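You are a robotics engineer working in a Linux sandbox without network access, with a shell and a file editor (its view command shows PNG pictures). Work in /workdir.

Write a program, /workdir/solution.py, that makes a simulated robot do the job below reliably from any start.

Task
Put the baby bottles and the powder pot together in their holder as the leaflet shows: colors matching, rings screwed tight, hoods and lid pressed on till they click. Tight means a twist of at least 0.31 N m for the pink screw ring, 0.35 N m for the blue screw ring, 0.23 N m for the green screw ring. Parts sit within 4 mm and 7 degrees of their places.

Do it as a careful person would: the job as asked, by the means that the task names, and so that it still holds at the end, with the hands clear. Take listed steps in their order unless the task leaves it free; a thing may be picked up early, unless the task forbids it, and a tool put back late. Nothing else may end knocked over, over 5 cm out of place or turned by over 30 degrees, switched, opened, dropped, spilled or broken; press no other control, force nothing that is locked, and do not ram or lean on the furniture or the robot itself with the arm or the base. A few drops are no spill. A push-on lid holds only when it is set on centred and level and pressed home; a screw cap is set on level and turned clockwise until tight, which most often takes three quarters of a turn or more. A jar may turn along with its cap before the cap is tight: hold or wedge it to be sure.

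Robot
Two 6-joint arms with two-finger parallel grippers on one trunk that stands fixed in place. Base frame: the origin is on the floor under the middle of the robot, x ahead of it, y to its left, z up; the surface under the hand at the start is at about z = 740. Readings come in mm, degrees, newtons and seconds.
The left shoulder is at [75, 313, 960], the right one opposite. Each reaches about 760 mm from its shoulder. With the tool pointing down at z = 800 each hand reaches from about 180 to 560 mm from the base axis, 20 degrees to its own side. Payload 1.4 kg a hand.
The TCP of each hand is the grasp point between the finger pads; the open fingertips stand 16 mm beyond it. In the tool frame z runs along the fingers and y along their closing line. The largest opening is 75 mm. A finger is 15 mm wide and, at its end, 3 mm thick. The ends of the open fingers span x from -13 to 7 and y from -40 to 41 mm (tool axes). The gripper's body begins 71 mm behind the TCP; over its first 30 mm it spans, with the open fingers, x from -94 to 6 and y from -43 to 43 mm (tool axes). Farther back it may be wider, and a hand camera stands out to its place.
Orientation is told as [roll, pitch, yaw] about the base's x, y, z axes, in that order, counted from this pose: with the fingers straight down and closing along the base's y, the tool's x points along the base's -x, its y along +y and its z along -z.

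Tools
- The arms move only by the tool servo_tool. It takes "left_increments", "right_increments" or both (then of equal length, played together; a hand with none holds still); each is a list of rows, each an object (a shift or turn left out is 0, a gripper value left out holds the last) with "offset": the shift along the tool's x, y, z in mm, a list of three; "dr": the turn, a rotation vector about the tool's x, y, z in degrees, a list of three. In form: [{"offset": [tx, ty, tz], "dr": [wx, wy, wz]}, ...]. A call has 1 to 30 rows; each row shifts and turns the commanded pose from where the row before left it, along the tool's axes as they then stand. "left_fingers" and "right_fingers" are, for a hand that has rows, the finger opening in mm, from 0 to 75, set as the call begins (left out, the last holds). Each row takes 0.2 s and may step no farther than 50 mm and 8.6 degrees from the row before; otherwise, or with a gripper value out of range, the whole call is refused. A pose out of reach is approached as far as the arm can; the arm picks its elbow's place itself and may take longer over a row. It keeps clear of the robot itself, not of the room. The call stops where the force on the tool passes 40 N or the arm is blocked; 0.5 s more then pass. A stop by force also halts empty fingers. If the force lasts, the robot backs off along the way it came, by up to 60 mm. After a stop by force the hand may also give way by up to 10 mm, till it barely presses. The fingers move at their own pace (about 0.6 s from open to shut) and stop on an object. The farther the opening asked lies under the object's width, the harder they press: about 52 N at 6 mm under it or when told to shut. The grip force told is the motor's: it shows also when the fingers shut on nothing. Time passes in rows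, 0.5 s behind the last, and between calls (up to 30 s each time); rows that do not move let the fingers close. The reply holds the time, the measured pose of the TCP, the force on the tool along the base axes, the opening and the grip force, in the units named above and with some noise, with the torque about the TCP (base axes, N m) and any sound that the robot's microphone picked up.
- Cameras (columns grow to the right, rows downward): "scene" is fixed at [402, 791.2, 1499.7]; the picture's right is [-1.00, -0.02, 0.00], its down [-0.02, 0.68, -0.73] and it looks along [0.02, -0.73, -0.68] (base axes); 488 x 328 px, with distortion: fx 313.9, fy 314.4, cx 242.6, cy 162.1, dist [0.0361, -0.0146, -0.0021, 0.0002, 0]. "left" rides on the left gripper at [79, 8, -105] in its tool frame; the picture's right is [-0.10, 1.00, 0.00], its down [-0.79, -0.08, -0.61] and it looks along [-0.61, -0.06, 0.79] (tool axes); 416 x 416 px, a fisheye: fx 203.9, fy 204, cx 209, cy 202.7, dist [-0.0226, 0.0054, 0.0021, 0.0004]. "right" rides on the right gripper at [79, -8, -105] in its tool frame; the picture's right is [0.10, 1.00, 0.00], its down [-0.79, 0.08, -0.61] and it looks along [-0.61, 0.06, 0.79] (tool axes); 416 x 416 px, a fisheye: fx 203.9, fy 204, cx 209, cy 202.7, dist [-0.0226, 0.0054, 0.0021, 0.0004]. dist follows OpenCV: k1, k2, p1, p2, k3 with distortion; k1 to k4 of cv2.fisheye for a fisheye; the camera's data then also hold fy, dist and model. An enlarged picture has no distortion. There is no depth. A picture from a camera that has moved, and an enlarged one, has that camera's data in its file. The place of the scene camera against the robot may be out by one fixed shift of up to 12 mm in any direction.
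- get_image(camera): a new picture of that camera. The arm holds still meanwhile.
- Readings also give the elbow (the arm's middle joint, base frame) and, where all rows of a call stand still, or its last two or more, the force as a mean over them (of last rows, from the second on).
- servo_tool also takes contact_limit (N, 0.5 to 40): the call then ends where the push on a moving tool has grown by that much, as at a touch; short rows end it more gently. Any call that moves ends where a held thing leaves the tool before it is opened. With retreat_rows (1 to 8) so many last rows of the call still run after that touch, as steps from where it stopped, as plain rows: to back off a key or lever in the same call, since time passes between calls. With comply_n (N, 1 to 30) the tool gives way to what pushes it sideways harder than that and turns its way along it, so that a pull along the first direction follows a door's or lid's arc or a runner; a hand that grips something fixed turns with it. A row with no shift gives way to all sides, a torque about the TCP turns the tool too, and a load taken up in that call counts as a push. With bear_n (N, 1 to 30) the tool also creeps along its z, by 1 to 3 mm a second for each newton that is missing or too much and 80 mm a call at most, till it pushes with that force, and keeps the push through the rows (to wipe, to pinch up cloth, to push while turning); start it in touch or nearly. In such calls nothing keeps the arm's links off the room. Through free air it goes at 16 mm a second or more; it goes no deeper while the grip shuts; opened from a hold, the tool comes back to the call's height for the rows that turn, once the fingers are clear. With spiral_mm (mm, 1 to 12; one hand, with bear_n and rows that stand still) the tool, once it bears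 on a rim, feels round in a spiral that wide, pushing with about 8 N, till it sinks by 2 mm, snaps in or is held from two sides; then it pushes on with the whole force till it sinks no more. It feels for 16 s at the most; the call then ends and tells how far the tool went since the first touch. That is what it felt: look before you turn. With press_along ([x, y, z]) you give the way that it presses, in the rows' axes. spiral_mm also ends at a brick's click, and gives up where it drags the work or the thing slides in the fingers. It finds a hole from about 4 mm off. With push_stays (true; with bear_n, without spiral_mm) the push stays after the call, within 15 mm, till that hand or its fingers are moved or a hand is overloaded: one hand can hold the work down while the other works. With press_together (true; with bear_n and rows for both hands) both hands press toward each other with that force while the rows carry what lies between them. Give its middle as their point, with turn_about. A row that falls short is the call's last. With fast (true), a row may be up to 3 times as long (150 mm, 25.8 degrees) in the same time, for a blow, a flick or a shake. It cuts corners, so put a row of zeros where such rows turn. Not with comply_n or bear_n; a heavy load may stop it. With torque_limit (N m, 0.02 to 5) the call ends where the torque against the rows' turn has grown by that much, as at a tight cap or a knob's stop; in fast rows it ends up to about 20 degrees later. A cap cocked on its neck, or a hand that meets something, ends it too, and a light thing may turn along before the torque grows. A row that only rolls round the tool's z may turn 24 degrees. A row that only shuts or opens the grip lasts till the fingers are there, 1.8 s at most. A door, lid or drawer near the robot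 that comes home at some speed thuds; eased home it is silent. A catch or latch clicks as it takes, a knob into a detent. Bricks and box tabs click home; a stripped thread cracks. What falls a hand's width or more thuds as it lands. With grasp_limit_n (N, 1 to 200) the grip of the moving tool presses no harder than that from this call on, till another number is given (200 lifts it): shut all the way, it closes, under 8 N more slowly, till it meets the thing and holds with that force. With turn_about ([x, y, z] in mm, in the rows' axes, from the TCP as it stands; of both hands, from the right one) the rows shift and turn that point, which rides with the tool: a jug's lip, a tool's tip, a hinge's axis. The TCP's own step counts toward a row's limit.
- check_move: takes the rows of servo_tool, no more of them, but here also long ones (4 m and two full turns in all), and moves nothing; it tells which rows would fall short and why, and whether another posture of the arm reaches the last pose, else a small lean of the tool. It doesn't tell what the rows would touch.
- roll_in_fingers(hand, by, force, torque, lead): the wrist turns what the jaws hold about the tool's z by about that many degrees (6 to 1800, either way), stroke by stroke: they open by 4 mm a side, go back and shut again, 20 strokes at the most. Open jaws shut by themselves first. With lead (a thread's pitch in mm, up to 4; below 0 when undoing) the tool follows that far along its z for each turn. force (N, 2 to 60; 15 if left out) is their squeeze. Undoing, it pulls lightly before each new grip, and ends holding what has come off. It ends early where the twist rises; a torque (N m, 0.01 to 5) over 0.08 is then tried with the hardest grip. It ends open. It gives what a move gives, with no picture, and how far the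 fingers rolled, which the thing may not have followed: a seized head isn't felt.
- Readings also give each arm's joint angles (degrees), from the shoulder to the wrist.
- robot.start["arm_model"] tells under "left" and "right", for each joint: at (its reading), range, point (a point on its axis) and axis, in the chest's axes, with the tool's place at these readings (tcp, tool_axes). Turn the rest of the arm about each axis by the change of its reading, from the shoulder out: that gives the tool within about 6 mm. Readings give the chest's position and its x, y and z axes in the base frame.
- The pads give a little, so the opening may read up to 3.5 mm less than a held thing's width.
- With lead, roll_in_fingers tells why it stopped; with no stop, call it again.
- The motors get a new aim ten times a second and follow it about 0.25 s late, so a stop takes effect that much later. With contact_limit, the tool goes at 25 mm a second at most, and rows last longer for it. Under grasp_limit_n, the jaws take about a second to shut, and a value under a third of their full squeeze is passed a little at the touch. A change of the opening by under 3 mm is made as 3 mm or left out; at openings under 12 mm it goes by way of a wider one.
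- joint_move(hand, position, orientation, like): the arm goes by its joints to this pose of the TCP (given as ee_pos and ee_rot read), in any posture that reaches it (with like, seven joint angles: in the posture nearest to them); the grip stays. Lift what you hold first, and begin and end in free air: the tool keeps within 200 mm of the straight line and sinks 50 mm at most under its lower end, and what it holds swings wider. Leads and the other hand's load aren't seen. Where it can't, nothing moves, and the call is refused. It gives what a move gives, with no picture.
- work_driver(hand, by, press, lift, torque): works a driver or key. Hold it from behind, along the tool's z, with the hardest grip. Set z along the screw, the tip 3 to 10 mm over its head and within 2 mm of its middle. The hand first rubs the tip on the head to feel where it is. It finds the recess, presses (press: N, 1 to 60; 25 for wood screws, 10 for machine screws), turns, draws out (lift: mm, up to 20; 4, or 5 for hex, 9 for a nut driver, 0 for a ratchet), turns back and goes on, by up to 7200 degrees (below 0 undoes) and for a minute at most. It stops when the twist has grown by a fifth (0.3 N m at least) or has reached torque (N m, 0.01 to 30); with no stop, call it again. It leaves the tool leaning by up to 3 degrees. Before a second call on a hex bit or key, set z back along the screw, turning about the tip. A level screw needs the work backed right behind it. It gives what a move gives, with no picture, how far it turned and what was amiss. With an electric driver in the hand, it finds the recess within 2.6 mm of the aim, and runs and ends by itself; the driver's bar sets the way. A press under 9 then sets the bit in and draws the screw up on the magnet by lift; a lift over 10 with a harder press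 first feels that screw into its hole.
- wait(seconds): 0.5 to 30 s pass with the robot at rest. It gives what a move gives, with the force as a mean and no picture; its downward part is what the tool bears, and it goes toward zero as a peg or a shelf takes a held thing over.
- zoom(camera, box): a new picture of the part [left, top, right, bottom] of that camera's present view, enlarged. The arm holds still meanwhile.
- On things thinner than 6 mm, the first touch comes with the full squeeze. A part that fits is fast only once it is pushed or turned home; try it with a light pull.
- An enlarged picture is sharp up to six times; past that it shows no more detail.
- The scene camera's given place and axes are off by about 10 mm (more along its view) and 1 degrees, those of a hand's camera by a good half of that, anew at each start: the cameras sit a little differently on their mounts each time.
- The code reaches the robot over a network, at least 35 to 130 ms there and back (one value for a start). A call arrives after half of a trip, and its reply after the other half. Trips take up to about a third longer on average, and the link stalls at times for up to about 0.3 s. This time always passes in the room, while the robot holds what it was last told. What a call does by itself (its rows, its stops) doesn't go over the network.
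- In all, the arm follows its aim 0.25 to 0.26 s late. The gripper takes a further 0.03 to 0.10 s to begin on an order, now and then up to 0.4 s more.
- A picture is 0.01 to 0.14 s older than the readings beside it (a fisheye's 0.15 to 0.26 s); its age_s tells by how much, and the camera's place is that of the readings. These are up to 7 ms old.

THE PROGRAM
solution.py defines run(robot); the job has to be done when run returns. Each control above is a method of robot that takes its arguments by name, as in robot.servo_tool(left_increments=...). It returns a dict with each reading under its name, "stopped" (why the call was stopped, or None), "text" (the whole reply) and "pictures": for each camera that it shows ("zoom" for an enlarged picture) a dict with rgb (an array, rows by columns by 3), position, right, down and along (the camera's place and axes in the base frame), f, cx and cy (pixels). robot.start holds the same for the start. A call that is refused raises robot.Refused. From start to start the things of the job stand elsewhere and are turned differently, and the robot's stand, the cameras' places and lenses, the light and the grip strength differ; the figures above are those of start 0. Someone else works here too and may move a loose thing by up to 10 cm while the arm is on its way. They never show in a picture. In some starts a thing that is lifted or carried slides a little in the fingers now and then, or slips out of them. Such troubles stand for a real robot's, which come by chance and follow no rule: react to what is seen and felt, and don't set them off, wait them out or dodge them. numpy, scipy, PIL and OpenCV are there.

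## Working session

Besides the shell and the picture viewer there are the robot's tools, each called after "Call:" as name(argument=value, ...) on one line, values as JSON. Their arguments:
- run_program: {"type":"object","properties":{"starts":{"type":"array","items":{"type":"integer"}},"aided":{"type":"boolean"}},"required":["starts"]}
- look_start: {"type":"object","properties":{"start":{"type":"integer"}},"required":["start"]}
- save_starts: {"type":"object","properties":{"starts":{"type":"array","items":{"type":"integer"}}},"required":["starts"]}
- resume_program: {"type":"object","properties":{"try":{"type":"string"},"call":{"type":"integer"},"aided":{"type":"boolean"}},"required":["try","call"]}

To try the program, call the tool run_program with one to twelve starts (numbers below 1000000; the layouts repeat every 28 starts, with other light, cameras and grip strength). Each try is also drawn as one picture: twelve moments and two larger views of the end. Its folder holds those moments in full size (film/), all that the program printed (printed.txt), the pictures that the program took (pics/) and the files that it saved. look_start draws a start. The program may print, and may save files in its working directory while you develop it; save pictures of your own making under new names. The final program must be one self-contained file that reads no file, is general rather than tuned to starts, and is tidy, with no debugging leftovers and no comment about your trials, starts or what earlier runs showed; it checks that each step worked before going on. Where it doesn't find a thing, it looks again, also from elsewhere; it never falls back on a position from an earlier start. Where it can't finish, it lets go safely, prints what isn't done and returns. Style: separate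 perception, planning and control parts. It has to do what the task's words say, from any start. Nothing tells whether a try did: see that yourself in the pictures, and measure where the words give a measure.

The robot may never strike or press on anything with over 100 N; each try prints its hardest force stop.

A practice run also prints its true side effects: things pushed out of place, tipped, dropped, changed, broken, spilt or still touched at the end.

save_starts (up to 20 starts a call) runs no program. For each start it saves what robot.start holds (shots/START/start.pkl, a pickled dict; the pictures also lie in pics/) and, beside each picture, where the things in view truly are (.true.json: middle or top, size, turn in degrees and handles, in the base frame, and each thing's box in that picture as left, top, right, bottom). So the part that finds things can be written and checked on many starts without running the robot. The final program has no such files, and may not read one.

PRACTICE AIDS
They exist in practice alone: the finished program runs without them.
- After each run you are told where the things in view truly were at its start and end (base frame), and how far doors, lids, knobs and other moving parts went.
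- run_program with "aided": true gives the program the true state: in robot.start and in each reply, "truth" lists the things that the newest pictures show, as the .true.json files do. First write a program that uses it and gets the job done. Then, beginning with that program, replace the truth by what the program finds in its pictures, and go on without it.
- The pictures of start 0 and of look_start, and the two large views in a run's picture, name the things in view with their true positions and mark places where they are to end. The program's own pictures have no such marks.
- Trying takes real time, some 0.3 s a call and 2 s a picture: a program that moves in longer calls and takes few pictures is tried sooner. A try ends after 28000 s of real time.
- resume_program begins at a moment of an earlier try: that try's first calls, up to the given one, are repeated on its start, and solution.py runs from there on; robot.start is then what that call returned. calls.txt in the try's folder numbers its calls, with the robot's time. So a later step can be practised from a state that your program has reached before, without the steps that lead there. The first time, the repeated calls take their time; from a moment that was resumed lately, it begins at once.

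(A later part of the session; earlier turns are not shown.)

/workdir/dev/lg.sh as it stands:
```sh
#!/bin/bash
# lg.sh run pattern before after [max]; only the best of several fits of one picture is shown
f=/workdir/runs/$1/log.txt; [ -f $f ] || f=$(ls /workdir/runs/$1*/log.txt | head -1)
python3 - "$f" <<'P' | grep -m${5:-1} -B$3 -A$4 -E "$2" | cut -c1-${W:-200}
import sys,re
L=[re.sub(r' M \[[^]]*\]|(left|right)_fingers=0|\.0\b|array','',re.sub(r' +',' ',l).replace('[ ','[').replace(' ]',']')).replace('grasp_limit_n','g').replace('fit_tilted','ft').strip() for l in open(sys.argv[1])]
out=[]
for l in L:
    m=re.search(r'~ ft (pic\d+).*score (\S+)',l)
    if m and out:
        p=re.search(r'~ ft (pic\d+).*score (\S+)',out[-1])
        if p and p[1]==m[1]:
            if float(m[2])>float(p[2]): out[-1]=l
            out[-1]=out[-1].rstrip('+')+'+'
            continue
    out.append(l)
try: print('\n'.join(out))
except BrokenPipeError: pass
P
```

Call:
run_program(starts=[1,3,4,5,7,11,12,20], aided=true)

```text
start 1: the program ran to its end; ended at 1525 s after 868 calls; force stops 0; side effects: none; picture: runs/049_start1/film.png
truly, at the start (base frame, mm): bottle holder middle [484.0, -30.0, 757.0], turned -90.0 degrees; pink baby bottle middle [417.0, 215.0, 796.0], turned 59.0 degrees; vent tube middle [631.0, -349.0, 756.0], turned 135.0 degrees; rubber teat middle [376.0, -79.0, 758.0], turned 10.0 degrees; blue baby bottle middle [558.0, 289.0, 796.0], turned -125.0 degrees; vent tube middle [385.0, -349.0, 752.0], turned 47.0 degrees; rubber teat middle [453.0, -449.0, 758.0], turned 89.0 degrees; green baby bottle middle [601.0, -70.0, 796.0], turned -53.0 degrees; vent tube middle [604.0, -208.0, 752.0], turned 24.0 degrees; rubber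 teat middle [652.0, -276.0, 758.0], turned -88.0 degrees; milk powder pot middle [438.0, 354.0, 770.0], turned 147.0 degrees; pink screw ring middle [317.0, -151.0, 751.0], turned 71.0 degrees; pink bottle hood middle [507.0, 457.0, 762.0], turned 156.0 degrees; blue screw ring middle [615.0, -160.0, 751.0], turned -176.0 degrees; blue bottle hood middle [291.0, 431.0, 762.0], turned -160.0 degrees; green screw ring middle [283.0, -301.0, 751.0], turned -179.0 degrees
truly, at the end (base frame, mm): bottle holder middle [402.0, 3.0, 757.0], turned -39.0 degrees; pink baby bottle middle [310.0, 80.0, 804.0], turned 141.0 degrees; blue baby bottle middle [373.0, 29.0, 804.0], turned -41.0 degrees; rubber teat middle [434.0, -24.0, 883.0], turned 131.0 degrees; green baby bottle middle [434.0, -22.0, 804.0], turned 5.0 degrees; milk powder pot middle [495.0, -73.0, 778.0], turned 101.0 degrees; pink screw ring middle [310.0, 80.0, 860.0], turned -96.0 degrees; pink bottle hood middle [310.0, 80.0, 885.0], turned 157.0 degrees; blue screw ring middle [373.0, 29.0, 860.0], turned 29.0 degrees; blue bottle hood middle [373.0, 29.0, 885.0], turned -161.0 degrees; green screw ring middle [434.0, -22.0, 860.0], turned -105.0 degrees; green bottle hood middle [434.0, -22.0, 885.0], turned -111.0 degrees; pot lid middle [495.0, -73.0, 807.0], turned -26.0 degrees; cocoa spray button middle [519.0, 550.0, 952.0], slid to -0.0 (shut 0.0, open 4.0); cocoa spray collar middle [519.0, 550.0, 937.0], turned to 0.0 degrees (shut 0.0, open 35.0); thumb nut middle [359.0, 600.0, 748.0], turned 180.0 degrees
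truly, parts that move: cocoa spray button slides from 0 (shut) to 4 (open) mm: -0 at the start, -0 to -0 on the way, -0 at the end; cocoa spray collar turns from 0 (shut) to 35 (open) degrees: 0 at the start, 0 to 0 on the way, 0 at the end
amber teat: it does not go into its place
pink feeder: it does not get tight
All parts are in their places, tight and clicked.
time 1525 calls 866 cpu 177

start 3: the program ran to its end; ended at 1630 s after 912 calls; force stops 0; side effects: bb teat1 on the floor; picture: runs/049_start3/film.png
truly, at the start (base frame, mm): bottle holder middle [468.0, -47.0, 757.0], turned -90.0 degrees; pink baby bottle middle [393.0, 165.0, 796.0], turned 122.0 degrees; vent tube middle [567.0, -251.0, 752.0], turned -117.0 degrees; rubber teat middle [605.0, -86.0, 758.0], turned 21.0 degrees; blue baby bottle middle [399.0, 267.0, 796.0], turned -141.0 degrees; vent tube middle [616.0, 11.0, 752.0], turned -76.0 degrees; rubber teat middle [341.0, -29.0, 758.0], turned 72.0 degrees; green baby bottle middle [590.0, 386.0, 796.0], turned 150.0 degrees; vent tube middle [310.0, -401.0, 752.0], turned 135.0 degrees; rubber teat middle [299.0, -114.0, 758.0], turned 170.0 degrees; milk powder pot middle [557.0, 170.0, 770.0], turned 99.0 degrees; pink screw ring middle [324.0, -258.0, 751.0], turned -10.0 degrees; pink bottle hood middle [370.0, 417.0, 762.0], turned -103.0 degrees; blue screw ring middle [740.0, -336.0, 751.0], turned 82.0 degrees; blue bottle hood middle [339.0, 56.0, 762.0], turned 17.0 degrees; green screw ring middle [442.0, -309.0, 751.0], turned -43.0 degrees
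truly, at the end (base frame, mm): bottle holder middle [311.0, -21.0, 757.0], turned -90.0 degrees; pink baby bottle middle [309.0, 100.0, 804.0], turned 121.0 degrees; blue baby bottle middle [311.0, 20.0, 804.0], turned 6.0 degrees; vent tube middle [310.0, 100.0, 825.0], turned -59.0 degrees; rubber teat middle [195.0, 56.0, 57.0], turned 80.0 degrees; green baby bottle middle [311.0, -62.0, 804.0], turned -164.0 degrees; rubber teat middle [310.0, -62.0, 883.0], turned -152.0 degrees; milk powder pot middle [313.0, -141.0, 778.0], turned 78.0 degrees; pink screw ring middle [324.0, -258.0, 751.0], turned -10.0 degrees; pink bottle hood middle [370.0, 417.0, 762.0], turned -103.0 degrees; blue screw ring middle [311.0, 20.0, 860.0], turned -11.0 degrees; green screw ring middle [311.0, -62.0, 860.0], turned 126.0 degrees; green bottle hood middle [311.0, -62.0, 885.0], turned -19.0 degrees; pot lid middle [313.0, -141.0, 807.0], turned 117.0 degrees; cocoa spray button middle [519.0, 550.0, 952.0], slid to -0.0 (shut 0.0, open 4.0); cocoa spray collar middle [519.0, 550.0, 937.0], turned to 0.0 degrees (shut 0.0, open 35.0)
truly, parts that move: cocoa spray button slides from 0 (shut) to 4 (open) mm: -0 at the start, -0 to -0 on the way, -0 at the end; cocoa spray collar turns from 0 (shut) to 35 (open) degrees: 0 at the start, 0 to 0 on the way, 0 at the end
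teal vent: it does not sit right
amber teat: it does not sit right
green hood: it does not sit right
Not done: amber teat (not found), pink hood, pink ring
time 1630 calls 912 cpu 234

start 4: the program ran to its end; ended at 1650 s after 875 calls; force stops 0; side effects: none; picture: runs/049_start4/film.png
truly, at the start (base frame, mm): bottle holder middle [477.0, -186.0, 757.0], turned -91.0 degrees; pink baby bottle middle [608.0, 154.0, 796.0], turned -29.0 degrees; vent tube middle [564.0, -143.0, 752.0], turned 174.0 degrees; rubber teat middle [379.0, -110.0, 758.0], turned -137.0 degrees; blue baby bottle middle [638.0, -23.0, 796.0], turned -93.0 degrees; vent tube middle [394.0, -298.0, 752.0], turned -165.0 degrees; rubber teat middle [370.0, -428.0, 758.0], turned 66.0 degrees; green baby bottle middle [610.0, -211.0, 796.0], turned -175.0 degrees; vent tube middle [642.0, -580.0, 752.0], turned -95.0 degrees; rubber teat middle [370.0, -345.0, 758.0], turned -73.0 degrees; milk powder pot middle [333.0, -9.0, 770.0], turned 114.0 degrees; pink screw ring middle [623.0, -392.0, 751.0], turned -37.0 degrees; pink bottle hood middle [477.0, 99.0, 762.0], turned 62.0 degrees; blue screw ring middle [366.0, -532.0, 751.0], turned -170.0 degrees; blue bottle hood middle [540.0, 236.0, 762.0], turned 172.0 degrees; green screw ring middle [305.0, -274.0, 751.0], turned 86.0 degrees
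truly, at the end (base frame, mm): bottle holder middle [478.0, -186.0, 757.0], turned -91.0 degrees; pink baby bottle middle [489.0, -59.0, 809.0], turned -65.0 degrees; rubber teat middle [504.0, -46.0, 885.0], turned 179.0 degrees; blue baby bottle middle [479.0, -146.0, 804.0], turned -74.0 degrees; green baby bottle middle [478.0, -226.0, 804.0], turned -124.0 degrees; rubber teat middle [478.0, -147.0, 883.0], turned -45.0 degrees; milk powder pot middle [474.0, -306.0, 778.0], turned 114.0 degrees; pink screw ring middle [500.0, -49.0, 863.0], turned 55.0 degrees; pink bottle hood middle [517.0, -37.0, 886.0], turned 33.0 degrees; blue screw ring middle [479.0, -146.0, 860.0], turned -28.0 degrees; blue bottle hood middle [540.0, 236.0, 762.0], turned 172.0 degrees; green screw ring middle [478.0, -226.0, 860.0], turned -108.0 degrees; green bottle hood middle [478.0, -226.0, 885.0], turned 137.0 degrees; pot lid middle [474.0, -306.0, 807.0], turned -157.0 degrees; thumb nut middle [359.0, 450.0, 748.0], turned 180.0 degrees; thumb nut middle [359.0, 520.0, 748.0], turned 180.0 degrees
truly, parts that move: cocoa spray button slides from 0 (shut) to 4 (open) mm: -0 at the start, -0 to -0 on the way, -0 at the end; cocoa spray collar turns from 0 (shut) to 35 (open) degrees: 0 at the start, 0 to 0 on the way, 0 at the end
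teal vent: the hand does not get to it
yellow lid: it is not where it was seen before
pink hood: it does not sit right
pink hood: the fingers did not get hold of it
pink hood: it is not where it was seen before
pink hood: the fingers did not get hold of it
pink hood: it is not where it was seen before
Not done: pink hood, blue hood
time 1650 calls 875 cpu 236

start 5: the program ran to its end; ended at 447 s after 241 calls; force stops 0; side effects: none; picture: runs/049_start5/film.png
truly, at the start (base frame, mm): bottle holder middle [511.0, -120.0, 757.0], turned -177.0 degrees; pink baby bottle middle [519.0, 4.0, 796.0], turned -1.0 degrees; vent tube middle [349.0, -209.0, 752.0], turned 58.0 degrees; rubber teat middle [479.0, -347.0, 758.0], turned 172.0 degrees; blue baby bottle middle [520.0, 93.0, 796.0], turned -89.0 degrees; vent tube middle [549.0, -396.0, 752.0], turned -171.0 degrees; rubber teat middle [465.0, -479.0, 758.0], turned 12.0 degrees; green baby bottle middle [422.0, 8.0, 796.0], turned -7.0 degrees; vent tube middle [711.0, -237.0, 752.0], turned -124.0 degrees; rubber teat middle [388.0, -321.0, 758.0], turned -6.0 degrees; milk powder pot middle [593.0, 40.0, 770.0], turned -103.0 degrees; pink screw ring middle [564.0, -301.0, 751.0], turned 175.0 degrees; pink bottle hood middle [381.0, 130.0, 762.0], turned -149.0 degrees; blue screw ring middle [539.0, -490.0, 751.0], turned -24.0 degrees; blue bottle hood middle [580.0, 188.0, 762.0], turned -68.0 degrees; green screw ring middle [516.0, -226.0, 751.0], turned -85.0 degrees
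truly, at the end (base frame, mm): bottle holder middle [367.0, 19.0, 757.0], turned 90.0 degrees; pink baby bottle middle [368.0, -101.0, 804.0], turned -17.0 degrees; vent tube middle [368.0, 61.0, 825.0], turned 86.0 degrees; rubber teat middle [479.0, -347.0, 758.0], turned 172.0 degrees; blue baby bottle middle [369.0, -21.0, 804.0], turned -89.0 degrees; vent tube middle [369.0, -101.0, 825.0], turned -145.0 degrees; rubber teat middle [465.0, -479.0, 758.0], turned 12.0 degrees; green baby bottle middle [368.0, 60.0, 804.0], turned -8.0 degrees; vent tube middle [711.0, -237.0, 752.0], turned -124.0 degrees; rubber teat middle [388.0, -321.0, 758.0], turned -6.0 degrees; milk powder pot middle [366.0, 139.0, 779.0], turned -103.0 degrees; pink screw ring middle [564.0, -301.0, 751.0], turned 175.0 degrees; pink bottle hood middle [500.0, 287.0, 762.0], turned -150.0 degrees; blue screw ring middle [539.0, -490.0, 751.0], turned -24.0 degrees; blue bottle hood middle [580.0, 188.0, 762.0], turned -68.0 degrees; green screw ring middle [516.0, -226.0, 751.0], turned -85.0 degrees
teal vent: there is no way to take it
teal vent: there is no way to take it
teal vent: there is no way to take it
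teal vent: there is no way to take it
teal vent: there is no way to take it
teal vent: there is no way to take it
teal vent: there is no way to take it
teal vent: there is no way to take it
Not done: yellow lid, pink hood, green hood, blue hood, blue ring, green ring, pink ring, amber teat, amber teat, amber teat, teal vent
time 447 calls 241 cpu 134

start 7: the program ran to its end; ended at 3207 s after 2177 calls; force stops 0; side effects: none; picture: runs/049_start7/film.png
truly, at the start (base frame, mm): bottle holder middle [732.0, -46.0, 757.0], turned -104.0 degrees; pink baby bottle middle [585.0, -9.0, 796.0], turned 23.0 degrees; vent tube middle [542.0, -186.0, 752.0], turned -97.0 degrees; rubber teat middle [485.0, -372.0, 758.0], turned -41.0 degrees; blue baby bottle middle [536.0, 331.0, 796.0], turned 24.0 degrees; vent tube middle [800.0, -290.0, 752.0], turned -128.0 degrees; rubber teat middle [610.0, -385.0, 758.0], turned -98.0 degrees; green baby bottle middle [651.0, 272.0, 796.0], turned -148.0 degrees; vent tube middle [499.0, -287.0, 752.0], turned 39.0 degrees; rubber teat middle [616.0, -485.0, 758.0], turned 87.0 degrees; milk powder pot middle [532.0, 202.0, 770.0], turned -24.0 degrees; pink screw ring middle [463.0, -111.0, 751.0], turned -1.0 degrees; pink bottle hood middle [446.0, 265.0, 762.0], turned -79.0 degrees; blue screw ring middle [516.0, -475.0, 751.0], turned 115.0 degrees; blue bottle hood middle [499.0, -24.0, 762.0], turned -127.0 degrees; green screw ring middle [577.0, -288.0, 751.0], turned -63.0 degrees
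truly, at the end (base frame, mm): bottle holder middle [738.0, -47.0, 757.0], turned -105.0 degrees; pink baby bottle middle [539.0, 367.0, 766.0], turned 100.0 degrees; vent tube middle [542.0, -186.0, 752.0], turned -97.0 degrees; rubber teat middle [453.0, -212.0, 758.0], turned -28.0 degrees; blue baby bottle middle [749.0, -8.0, 804.0], turned -26.0 degrees; vent tube middle [749.0, -8.0, 825.0], turned 109.0 degrees; rubber teat middle [472.0, -368.0, 758.0], turned -93.0 degrees; green baby bottle middle [728.0, -86.0, 804.0], turned -160.0 degrees; vent tube middle [740.0, -82.0, 831.0], turned 91.0 degrees; rubber teat middle [616.0, -485.0, 758.0], turned 87.0 degrees; milk powder pot middle [708.0, -164.0, 779.0], turned -42.0 degrees; pink screw ring middle [463.0, -111.0, 751.0], turned -1.0 degrees; pink bottle hood middle [446.0, 265.0, 762.0], turned -79.0 degrees; blue screw ring middle [516.0, -475.0, 751.0], turned 115.0 degrees; blue bottle hood middle [499.0, -24.0, 762.0], turned -127.0 degrees; green screw ring middle [577.0, -288.0, 751.0], turned -63.0 degrees
blue bottle: it slipped out of the fingers
green bottle: it slipped out of the fingers
pink bottle: it is not where it was seen before
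pink bottle: it does not go into its place
pink bottle: it slipped out of the fingers
pink bottle: there is no way to take it
pink bottle: there is no way to take it
Not done: green hood, yellow lid, pink ring, pink hood, blue hood, blue ring, amber teat, green ring, teal vent, amber teat, amber teat, pink bottle
time 3207 calls 2177 cpu 582

start 11: the program ran to its end; ended at 1422 s after 728 calls; force stops 0; side effects: none; picture: runs/049_start11/film.png
truly, at the start (base frame, mm): bottle holder middle [566.0, 30.0, 757.0], turned -91.0 degrees; pink baby bottle middle [720.0, 413.0, 796.0], turned 9.0 degrees; vent tube middle [671.0, -362.0, 752.0], turned -117.0 degrees; rubber teat middle [424.0, -233.0, 758.0], turned -31.0 degrees; blue baby bottle middle [441.0, 161.0, 796.0], turned -152.0 degrees; vent tube middle [412.0, -403.0, 752.0], turned 109.0 degrees; rubber teat middle [414.0, -171.0, 758.0], turned 66.0 degrees; green baby bottle middle [672.0, 247.0, 796.0], turned 60.0 degrees; vent tube middle [471.0, -59.0, 752.0], turned 17.0 degrees; rubber teat middle [494.0, -405.0, 758.0], turned 123.0 degrees; milk powder pot middle [731.0, 114.0, 770.0], turned -175.0 degrees; pink screw ring middle [391.0, 64.0, 751.0], turned 150.0 degrees; pink bottle hood middle [443.0, 386.0, 762.0], turned 2.0 degrees; blue screw ring middle [781.0, -264.0, 751.0], turned 176.0 degrees; blue bottle hood middle [541.0, 301.0, 762.0], turned -42.0 degrees; green screw ring middle [517.0, -206.0, 751.0], turned 48.0 degrees
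truly, at the end (base frame, mm): bottle holder middle [404.0, 56.0, 757.0], turned -91.0 degrees; pink baby bottle middle [408.0, 185.0, 808.0], turned 89.0 degrees; vent tube middle [404.0, 16.0, 825.0], turned 141.0 degrees; rubber teat middle [405.0, 95.0, 883.0], turned 116.0 degrees; blue baby bottle middle [404.0, 96.0, 804.0], turned -155.0 degrees; vent tube middle [405.0, 95.0, 825.0], turned 163.0 degrees; rubber teat middle [412.0, 203.0, 884.0], turned 163.0 degrees; green baby bottle middle [404.0, 16.0, 804.0], turned 98.0 degrees; rubber teat middle [404.0, 15.0, 883.0], turned 166.0 degrees; milk powder pot middle [401.0, -64.0, 779.0], turned -177.0 degrees; pink screw ring middle [411.0, 198.0, 862.0], turned -10.0 degrees; pink bottle hood middle [443.0, 386.0, 762.0], turned 2.0 degrees; blue screw ring middle [781.0, -264.0, 751.0], turned 176.0 degrees; blue bottle hood middle [541.0, 301.0, 762.0], turned -42.0 degrees; green screw ring middle [404.0, 16.0, 860.0], turned -160.0 degrees; green bottle hood middle [389.0, -323.0, 762.0], turned -98.0 degrees
holder: it is not where it was seen before
holder: the left arm was stopped
teal vent: the blue bottle is not where it was seen before
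teal vent: the fingers did not get hold of it
blue ring: there is no way to take it
blue ring: there is no way to take it
blue ring: there is no way to take it
Not done: green hood, yellow lid, pink hood, blue hood, blue ring
time 1422 calls 727 cpu 301

start 12: the program ran to its end; ended at 1527 s after 856 calls; force stops 1, the hardest at 40 N; side effects: none; picture: runs/049_start12/film.png
truly, at the start (base frame, mm): bottle holder middle [564.0, -160.0, 757.0], turned 84.0 degrees; pink baby bottle middle [563.0, 102.0, 796.0], turned -119.0 degrees; vent tube middle [405.0, -366.0, 752.0], turned 27.0 degrees; rubber teat middle [501.0, -434.0, 758.0], turned 115.0 degrees; blue baby bottle middle [429.0, -9.0, 796.0], turned 0.0 degrees; vent tube middle [630.0, -460.0, 756.0], turned 51.0 degrees; rubber teat middle [320.0, -540.0, 758.0], turned 15.0 degrees; green baby bottle middle [604.0, 280.0, 796.0], turned -110.0 degrees; vent tube middle [678.0, -389.0, 752.0], turned -157.0 degrees; rubber teat middle [463.0, -184.0, 758.0], turned 177.0 degrees; milk powder pot middle [472.0, 100.0, 770.0], turned -48.0 degrees; pink screw ring middle [306.0, -340.0, 751.0], turned -44.0 degrees; pink bottle hood middle [427.0, 215.0, 762.0], turned 136.0 degrees; blue screw ring middle [399.0, -110.0, 751.0], turned -48.0 degrees; blue bottle hood middle [356.0, 71.0, 762.0], turned -30.0 degrees; green screw ring middle [399.0, -489.0, 751.0], turned 124.0 degrees
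truly, at the end (base frame, mm): bottle holder middle [358.0, 19.0, 757.0], turned 90.0 degrees; pink baby bottle middle [358.0, -102.0, 804.0], turned -66.0 degrees; blue baby bottle middle [358.0, -19.0, 804.0], turned 41.0 degrees; rubber teat middle [357.0, -103.0, 883.0], turned 59.0 degrees; green baby bottle middle [509.0, 325.0, 796.0], turned -97.0 degrees; rubber teat middle [510.0, 324.0, 875.0], turned 140.0 degrees; milk powder pot middle [359.0, 139.0, 778.0], turned -48.0 degrees; pink screw ring middle [358.0, -102.0, 860.0], turned 109.0 degrees; pink bottle hood middle [358.0, -102.0, 885.0], turned 142.0 degrees; blue screw ring middle [358.0, -19.0, 860.0], turned 88.0 degrees; blue bottle hood middle [358.0, -19.0, 885.0], turned -24.0 degrees; green screw ring middle [509.0, 325.0, 858.0], turned -172.0 degrees; green bottle hood middle [398.0, 393.0, 762.0], turned -109.0 degrees; pot lid middle [359.0, 139.0, 807.0], turned -101.0 degrees; thumb nut middle [409.0, 500.0, 748.0], turned 180.0 degrees; thumb nut middle [409.0, 570.0, 748.0], turned 180.0 degrees
truly, parts that move: cocoa spray button slides from 0 (shut) to 4 (open) mm: -0 at the start, -0 to -0 on the way, -0 at the end; cocoa spray collar turns from 0 (shut) to 35 (open) degrees: 0 at the start, 0 to 0 on the way, 0 at the end
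teal vent: the fingers did not get hold of it
teal vent: the right arm was stopped
amber teat: it does not go into its place
green ring: it does not sit right
green ring: the amber teat is not where it was seen before
put away: the left arm was stopped
Not done: green hood, green ring, green bottle
time 1527 calls 856 cpu 234

start 20: the program ran to its end; ended at 1130 s after 620 calls; force stops 0; side effects: none; picture: runs/049_start20/film.png
truly, at the start (base frame, mm): bottle holder middle [393.0, -203.0, 757.0], turned -89.0 degrees; pink baby bottle middle [376.0, 174.0, 796.0], turned -142.0 degrees; vent tube middle [565.0, -282.0, 752.0], turned -114.0 degrees; rubber teat middle [244.0, -109.0, 758.0], turned 109.0 degrees; blue baby bottle middle [345.0, 16.0, 796.0], turned -98.0 degrees; vent tube middle [441.0, -524.0, 756.0], turned -123.0 degrees; rubber teat middle [389.0, -434.0, 758.0], turned 12.0 degrees; green baby bottle middle [290.0, 112.0, 796.0], turned -101.0 degrees; vent tube middle [564.0, -497.0, 752.0], turned -172.0 degrees; rubber teat middle [321.0, -574.0, 758.0], turned -122.0 degrees; milk powder pot middle [515.0, -174.0, 770.0], turned 19.0 degrees; pink screw ring middle [595.0, -593.0, 751.0], turned 151.0 degrees; pink bottle hood middle [523.0, 172.0, 762.0], turned -131.0 degrees; blue screw ring middle [308.0, -444.0, 751.0], turned 37.0 degrees; blue bottle hood middle [266.0, 12.0, 762.0], turned -115.0 degrees; green screw ring middle [272.0, -333.0, 751.0], turned 86.0 degrees
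truly, at the end (base frame, mm): bottle holder middle [387.0, -201.0, 757.0], turned -92.0 degrees; pink baby bottle middle [390.0, -81.0, 804.0], turned -143.0 degrees; vent tube middle [389.0, -81.0, 825.0], turned 54.0 degrees; rubber teat middle [390.0, -81.0, 883.0], turned 105.0 degrees; blue baby bottle middle [388.0, -160.0, 804.0], turned -110.0 degrees; green baby bottle middle [385.0, -241.0, 804.0], turned -56.0 degrees; rubber teat middle [384.0, -242.0, 883.0], turned -78.0 degrees; milk powder pot middle [385.0, -321.0, 778.0], turned 16.0 degrees; pink screw ring middle [374.0, -453.0, 751.0], turned 150.0 degrees; pink bottle hood middle [523.0, 172.0, 762.0], turned -131.0 degrees; blue screw ring middle [388.0, -160.0, 860.0], turned -178.0 degrees; blue bottle hood middle [388.0, -160.0, 885.0], turned -116.0 degrees; green screw ring middle [385.0, -241.0, 860.0], turned -109.0 degrees; green bottle hood middle [385.0, -241.0, 885.0], turned 9.0 degrees; pot lid middle [385.0, -321.0, 807.0], turned 54.0 degrees; cocoa spray button middle [469.0, 400.0, 952.0], slid to -0.0 (shut 0.0, open 4.0)
truly, parts that move: cocoa spray button slides from 0 (shut) to 4 (open) mm: -0 at the start, -0 to -0 on the way, -0 at the end; cocoa spray collar turns from 0 (shut) to 35 (open) degrees: 0 at the start, 0 to 0 on the way, 0 at the end
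pink ring: the amber teat is not where it was seen before
Not done: pink hood, pink ring, pink bottle
time 1130 calls 619 cpu 206
```

```bash
cd /workdir; python3 dev/rel2.py '049*'; cat dev/rel2.py; W=200 dev/lg.sh 049_start1 " twist [LR]" 0 7 4 2>/dev/null
```

```text
049_start1 pink first 344.0 0(z62)@p130 229(z56)@p133 254(z57)@p138 252(z56)@p150
049_start1 blue first 50.0 0(z62)@p173 230(z56)@p176 240(z56)@p181
049_start1 green first 225.0 0(z62)@p156 233(z56)@p159 248(z56)@p164 246(z56)@p181 244(z56)@p205
049_start11 pink first 212.0 0(z62)@p193 232(z56)@p196 248(z56)@p201
049_start11 green first 16.0 0(z62)@p210 232(z56)@p213 242(z57)@p218
049_start12 pink first 295.0 0(z62)@p223 231(z56)@p226 250(z56)@p231
049_start12 blue first 61.0 0(z62)@p166 230(z56)@p169 252(z56)@p174
049_start12 green first 62.0 0(z62)@p183 13(z62)@p198
049_start20 blue first 180.0 0(z62)@p97 230(z56)@p100 248(z56)@p108
049_start20 green first 173.0 0(z62)@p114 233(z56)@p117 240(z56)@p122
049_start3 blue first 137.0 0(z62)@p181 230(z56)@p184 240(z56)@p189
049_start3 green first 192.0 0(z62)@p160 231(z56)@p163 243(z56)@p168 238(z56)@p208
049_start4 pink first 356.0 0(z62)@p151 232(z56)@p154 245(z56)@p159
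049_start4 blue first 74.0 0(z62)@p117 230(z56)@p120 241(z56)@p125
049_start4 green first 98.0 0(z62)@p134 233(z56)@p137 246(z56)@p142
import sys,pickle,glob
for pat in sys.argv[1:]:
  for run in sorted(glob.glob(f'/workdir/runs/{pat}')):
    try: f=open(f'{run}/looks.pkl','rb')
    except Exception: continue
    L=[]
    while True:
        try: l=pickle.load(f); L.append((l['n'],l['truth']))
        except Exception: break
    for c in ('pink','blue','green'):
        out=[];last=None;first=None
        for n,T in L:
            d={t['name']:t for t in T or []}; r,b=d.get(c+' screw ring'),d.get(c+' baby bottle')
            if r and b and 54<r['centre'][2]-b['centre'][2]<66 and abs(r['centre'][0]-b['centre'][0])<6 and r['tilt']<5:
                v=(b['yaw']-r['yaw'])%360; dz=r['centre'][2]-b['centre'][2]
                if first is None: first=v
                if last is None or abs(v-last)>1.5: out.append('%d(z%d)@p%d'%((v-first)%360,dz,n)); last=v
        if out: print(run.split('/')[-1],c,'first',first,' '.join(out))
842 #492 twist L R
851.1 #494 . l 28 bear_n=18 torque_limit=0.68 T[357.7 -67.2 899.4] yaw -43 lean 42 F [-6.6, 11, 14.5] w 51.1
851.1 #494 twist -> False
851.1 #495 TRUE after ring [363, -66, 897] tilt 42/42 yaw -112/137 rel 249
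854.9 #497 seat L pink well@[304.5 76.9 768.]/0
854.9 #497 sight_seat L pink well@[304.5 76.9 768.]/0
863.5 #502 look_at_held L
863.5 #503 ~ ft pic139 pink feeder@[280.7 31.4 953.3]/0 d[0.1 0. -0.1] score 0.82 [pink screw ring [284, 33, 955] yaw -107 tilt 0 z[944, 965]]
--
904.5 #531 twist L R
909.6 #533 . l 28 bear_n=18 torque_limit=0.68 T[350.7 -50.6 908.9] yaw -1 lean 27 F [-0.3, 0.2, 0.2] w 51.4 stopped in row 15 (left hand): the torque grew by the amount asked; th
914.1 #535 . l 27 bear_n=24 torque_limit=0.68 T[372.2 -85.3 883.] yaw -6 lean 27 F [0.3, 0.4, 0.9] w 51.4 stopped in row 16 (left hand): the torque grew by the amount asked; th
917.7 #536 . l 25 bear_n=30 torque_limit=0.68 T[388.8 -121.6 867.1] yaw -12 lean 26 F [0.7, 2.4, 1.5] w 51.4 stopped in row 15 (left hand): the torque grew by the amount asked; th
917.7 #536 twist -> True
917.7 #537 TRUE after ring [396, -120, 861] tilt 42/42 yaw -93/158 rel 251
922.7 #539 SHORT {'right': ([1.2, -16.4, 10.2, -12.2, 29.4, 25.1])} {'right': ([-10.1, -10.1, 139.4, 27.6, 61.6, 92.1])}
922.7 #539 seat L pink well@[305.9 76. 768.]/0
--
1100.6 #630 twist R L
1107.4 #632 . r 28 bear_n=18 torque_limit=0.51 T[392.6 64.8 954.5] yaw -14 lean 11 F [0.2, 0.2, 0] w 50.5 stopped in row 18 (right hand): the torque grew by the amount asked; t
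1112.7 #634 . r 25 bear_n=24 torque_limit=0.51 T[404. 106.4 925.3] yaw -11 lean 12 F [1.4, 0, 0.3] w 50.5 stopped in row 12 (right hand): the torque grew by the amount asked; t
1115.7 #635 . r 25 bear_n=30 torque_limit=0.51 T[415.3 138.3 912.2] yaw -9 lean 12 F [0.6, -0.3, 0.4] w 50.5 stopped in row 9 (right hand): the torque grew by the amount asked; th
1115.7 #635 twist -> True
1115.7 #636 TRUE after ring [422, 144, 907] tilt 47/47 yaw -102/8 rel 110
1120.5 #638 SHORT {'left': ([0.6, -5.4, 2.6, -6.7, 28.8, 13.3])} {'left': ([-4.8, 14.4, 89.8, 71.3, 74.4, 82.9])}
1120.5 #638 seat R green well@[428. -25. 768.]/0
--
1296.4 #730 twist L R
1302.7 #732 . l 28 bear_n=18 torque_limit=0.77 T[346.1 -56.1 900.8] yaw 7 lean 7 F [0.2, 1, 0.6] w 51 stopped in row 18 (left hand): the torque grew by the amount asked; th
1307.9 #734 . l 25 bear_n=24 torque_limit=0.77 T[362.2 -94.7 874.2] yaw 1 lean 10 F [0.6, 0.4, -0.1] w 51 stopped in row 16 (left hand): the torque grew by the amount asked; th
1307.9 #734 twist -> True
1307.9 #735 TRUE after ring [369, -93, 872] tilt 44/44 yaw 45/-9 rel 306
1312.3 #737 SHORT {'right': ([3.1, -7.8, 5.1, -8.9, 21.5, 15.1])} {'right': ([-3.5, 6.1, 113.3, 57.2, 65.2, 87.9])}
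1312.3 #737 seat L blue well@[366.8 26.4 768.]/0
1312.3 #737 sight_seat L blue well@[366.8 26.4 768.]/0
```

```bash
cd /workdir; sed -n '490,497p;728,737p' runs/049_start1/calls.txt | cut -c1-260; ls runs/049_start1 | grep -v state_; for s in 1 3 4 11 12 20; do grep -E "torque_limit|TRUE|twist ->" runs/049_start$s/log.txt | sed -E 's/ +/ /g; s/stopped in row ([0-9]+).*/ROW \1/; s/ring \[[^]]*\]//' | cut -c1-170; echo; done | head -70
```

```text
490 840.0 s servo_tool
491 842.0 s servo_tool
492 842.0 s get_image
493 843.0 s servo_tool
494 851.1 s servo_tool
495 851.2 s get_image
496 852.4 s servo_tool
497 854.9 s servo_tool
728 1294.2 s servo_tool
729 1296.4 s servo_tool
730 1296.5 s get_image
731 1297.4 s servo_tool
732 1302.7 s servo_tool
733 1303.5 s joint_move
734 1307.9 s servo_tool
735 1308.0 s get_image
736 1309.2 s servo_tool
737 1312.3 s servo_tool
calls.txt
film
film.png
log.txt
looks.pkl
pics
printed.txt
room.pkl
solution.py
 842.0 #492 TRUE before  tilt 43/43 yaw -64.0/160.0 rel 224.0
 851.1 #494 . l 28 bear_n=18 torque_limit=0.68 T[357.7 -67.2 899.4] yaw -43 lean 42 F [-6.6, 11.0, 14.5] M [-0.34, 0.94, 0.48] w 51.1 
 851.1 #494 twist -> False 
 851.1 #495 TRUE after  tilt 42/42 yaw -112.0/137.0 rel 249.0
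 904.5 #531 TRUE before  tilt 43/43 yaw -76.0/175.0 rel 251.0
 909.6 #533 . l 28 bear_n=18 torque_limit=0.68 T[350.7 -50.6 908.9] yaw -1 lean 27 F [-0.3, 0.2, 0.2] M [-0.26, 0.1, 0.01] w 51.4 ROW 15
 914.1 #535 . l 27 bear_n=24 torque_limit=0.68 T[372.2 -85.3 883. ] yaw -6 lean 27 F [0.3, 0.4, 0.9] M [-0.3, 0.09, -0.04] w 51.4 ROW 16
 917.7 #536 . l 25 bear_n=30 torque_limit=0.68 T[ 388.8 -121.6 867.1] yaw -12 lean 26 F [0.7, 2.4, 1.5] M [-0.77, 0.25, -0.15] w 51.4 ROW 15
 917.7 #536 twist -> True 
 917.7 #537 TRUE after  tilt 42/42 yaw -93.0/158.0 rel 251.0
1100.6 #630 TRUE before  tilt 44/44 yaw -93.0/-3.0 rel 90.0
1107.4 #632 . r 28 bear_n=18 torque_limit=0.51 T[392.6 64.8 954.5] yaw -14 lean 11 F [0.2, 0.2, 0.0] M [0.18, -0.05, 0.02] w 50.5 ROW 18
1112.7 #634 . r 25 bear_n=24 torque_limit=0.51 T[404. 106.4 925.3] yaw -11 lean 12 F [1.4, 0.0, 0.3] M [0.25, 0.01, 0.09] w 50.5 ROW 12
1115.7 #635 . r 25 bear_n=30 torque_limit=0.51 T[415.3 138.3 912.2] yaw -9 lean 12 F [0.6, -0.3, 0.4] M [0.42, -0.04, 0.12] w 50.5 ROW 9
1115.7 #635 twist -> True 
1115.7 #636 TRUE after  tilt 47/47 yaw -102.0/8.0 rel 110.0
1296.4 #730 TRUE before  tilt 44/44 yaw 65.0/-1.0 rel 294.0
1302.7 #732 . l 28 bear_n=18 torque_limit=0.77 T[346.1 -56.1 900.8] yaw 7 lean 7 F [0.2, 1.0, 0.6] M [-0.32, 0.02, 0.0] w 51.0 ROW 18
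1307.9 #734 . l 25 bear_n=24 torque_limit=0.77 T[362.2 -94.7 874.2] yaw 1 lean 10 F [0.6, 0.4, -0.1] M [-0.27, 0.03, 0.01] w 51.0 ROW 16
1307.9 #734 twist -> True 
1307.9 #735 TRUE after  tilt 44/44 yaw 45.0/-9.0 rel 306.0

 952.2 #532 TRUE before  tilt 44/44 yaw 136.0/-176.0 rel 48.0
 959.6 #534 . r 28 bear_n=18 torque_limit=0.51 T[391.6 -14.2 889.3] yaw -29 lean -17 F [-0.1, 0.7, -0.2] M [0.11, -0.02, -0.09] w 51.2 ROW 21
 959.6 #534 twist -> True 
 959.6 #535 TRUE after  tilt 45/45 yaw 116.0/179.0 rel 63.0
1189.0 #650 TRUE before  tilt 42/42 yaw 11.0/16.0 rel 5.0
1195.7 #652 . l 28 bear_n=18 torque_limit=0.77 T[396.5 -57.5 897.7] yaw 13 lean -3 F [0.9, -0.7, 0.9] M [-0.3, 0.04, 0.07] w 51.2 ROW 18
1200.9 #654 . l 25 bear_n=24 torque_limit=0.77 T[414.2 -98.3 870.5] yaw 7 lean 0 F [0.0, 0.1, 0.8] M [-0.26, 0.03, 0.01] w 51.2 ROW 16
1200.9 #654 twist -> True 
1200.9 #655 TRUE after  tilt 43/43 yaw -5.0/8.0 rel 13.0

 783.3 #414 TRUE before  tilt 43/43 yaw -1.0/-45.0 rel 316.0
 790.9 #416 . r 28 bear_n=18 torque_limit=0.77 T[341.6 -19.4 886. ] yaw -28 lean 12 F [-0.3, -0.3, 0.6] M [0.28, -0.04, 0.03] w 51.4 ROW 19
 790.9 #416 twist -> True 
 790.9 #417 TRUE after  tilt 42/42 yaw -13.0/-48.0 rel 325.0
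 977.2 #511 TRUE before  tilt 44/44 yaw -80.0/-117.0 rel 323.0
 982.8 #513 . r 28 bear_n=18 torque_limit=0.51 T[344.1 -26.5 900.5] yaw -19 lean 17 F [0.0, -0.1, 0.0] M [0.23, -0.01, 0.03] w 51.1 ROW 15
 987.1 #515 . r 26 bear_n=24 torque_limit=0.51 T[359.6 4.6 871.3] yaw -20 lean 14 F [-0.4, -0.6, -0.6] M [0.24, 0.0, 0.04] w 51.1 ROW 14
 994.0 #517 . r 25 bear_n=30 torque_limit=0.51 T[376.8 52.6 837.2] yaw -26 lean 1 F [-0.4, -2.6, 0.7] M [0.42, -0.12, 0.05] w 51.1 ROW 19
 994.0 #517 twist -> True 
 994.0 #518 TRUE after  tilt 47/47 yaw -107.0/-129.0 rel 338.0
1195.7 #618 TRUE before  tilt 44/44 yaw 75.0/-56.0 rel 229.0
1203.1 #620 . r 28 bear_n=18 torque_limit=0.68 T[347.3 -20.2 894.6] yaw -21 lean 26 F [0.7, -0.1, 0.0] M [0.11, -0.04, 0.11] w 51.4 ROW 18
1208.9 #622 . r 25 bear_n=24 torque_limit=0.68 T[369.3 23.5 856.3] yaw -18 lean 27 F [-1.0, 0.3, 0.3] M [0.28, -0.06, 0.06] w 51.4 ROW 12
1214.7 #624 . r 25 bear_n=30 torque_limit=0.68 T[394.8 71.3 834. ] yaw -16 lean 26 F [1.0, -0.8, -0.1] M [0.47, -0.08, 0.11] w 51.4 ROW 12
1214.7 #624 twist -> True 
1214.7 #625 TRUE after  tilt 50/50 yaw 66.0/-42.0 rel 252.0

1171.4 #601 TRUE before  tilt 44/44 yaw 13.0/92.0 rel 79.0
1179.6 #603 . l 28 bear_n=18 torque_limit=0.68 T[351.8 -62.5 900.1] yaw -1 lean 20 F [0.6, 0.0, 0.9] M [-0.08, 0.05, 0.01] w 50.8 ROW 24
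1179.6 #603 twist -> True 
1179.6 #604 TRUE after  tilt 42/42 yaw -7.0/80.0 rel 87.0
1365.8 #696 TRUE before  tilt 44/44 yaw -158.0/107.0 rel 265.0
1370.5 #698 . r 28 bear_n=18 torque_limit=0.51 T[ 348. 48.9 1021.6] yaw -11 lean 30 F [0.6, -0.2, -0.8] M [0.23, 0.05, 0.08] w 50.4 ROW 14
1374.8 #700 . r 27 bear_n=24 torque_limit=0.51 T[366.7 79.7 991.2] yaw -12 lean 26 F [-1.7, -1.4, 0.0] M [0.3, 0.02, 0.01] w 50.4 ROW 14
1379.2 #701 . r 26 bear_n=30 torque_limit=0.51 T[378.9 113. 969.6] yaw -13 lean 20 F [-0.3, -2.2, 2.9] M [0.6, 0.02, 0.17] w 50.4 ROW 17
1379.2 #701 twist -> True 
1379.2 #702 TRUE after  tilt 42/42 yaw -166.0/108.0 rel 274.0

1022.1 #574 TRUE before  tilt 44/44 yaw 116.0/32.0 rel 276.0
1028.1 #576 . r 28 bear_n=18 torque_limit=0.77 T[ 343.6 50.7 1010.5] yaw -15 lean 26 F [-0.6, -2.8, -1.2] M [0.2, -0.03, 0.03] w 50.1 ROW 17
1033.9 #578 . r 26 bear_n=24 torque_limit=0.77 T[355.5 82.5 973.8] yaw -16 lean 23 F [-0.3, -1.6, 0.1] M [0.25, -0.01, 0.16] w 50.1 ROW 15
1040.1 #580 . r 25 bear_n=30 torque_limit=0.77 T[360.6 117.3 941.9] yaw -22 lean 11 F [0.2, 0.4, -0.8] M [0.21, 0.15, -0.04] w 50.1 ROW 20
1040.1 #580 twist -> True 
1040.1 #581 TRUE after  tilt 46/46 yaw 97.0/35.0 rel 298.0
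1361.2 #757 TRUE before  tilt 44/44 yaw 136.0/-55.0 rel 169.0
1368.9 #759 . r 28 bear_n=18 torque_limit=0.68 T[ 340.7 55.1 1003. ] yaw -21 lean 15 F [-0.1, -0.6, -0.4] M [0.19, 0.06, 0.05] w 50.2 ROW 22
1368.9 #759 twist -> True 
1368.9 #760 TRUE after  tilt 42/42 yaw 121.0/-54.0 rel 185.0
```

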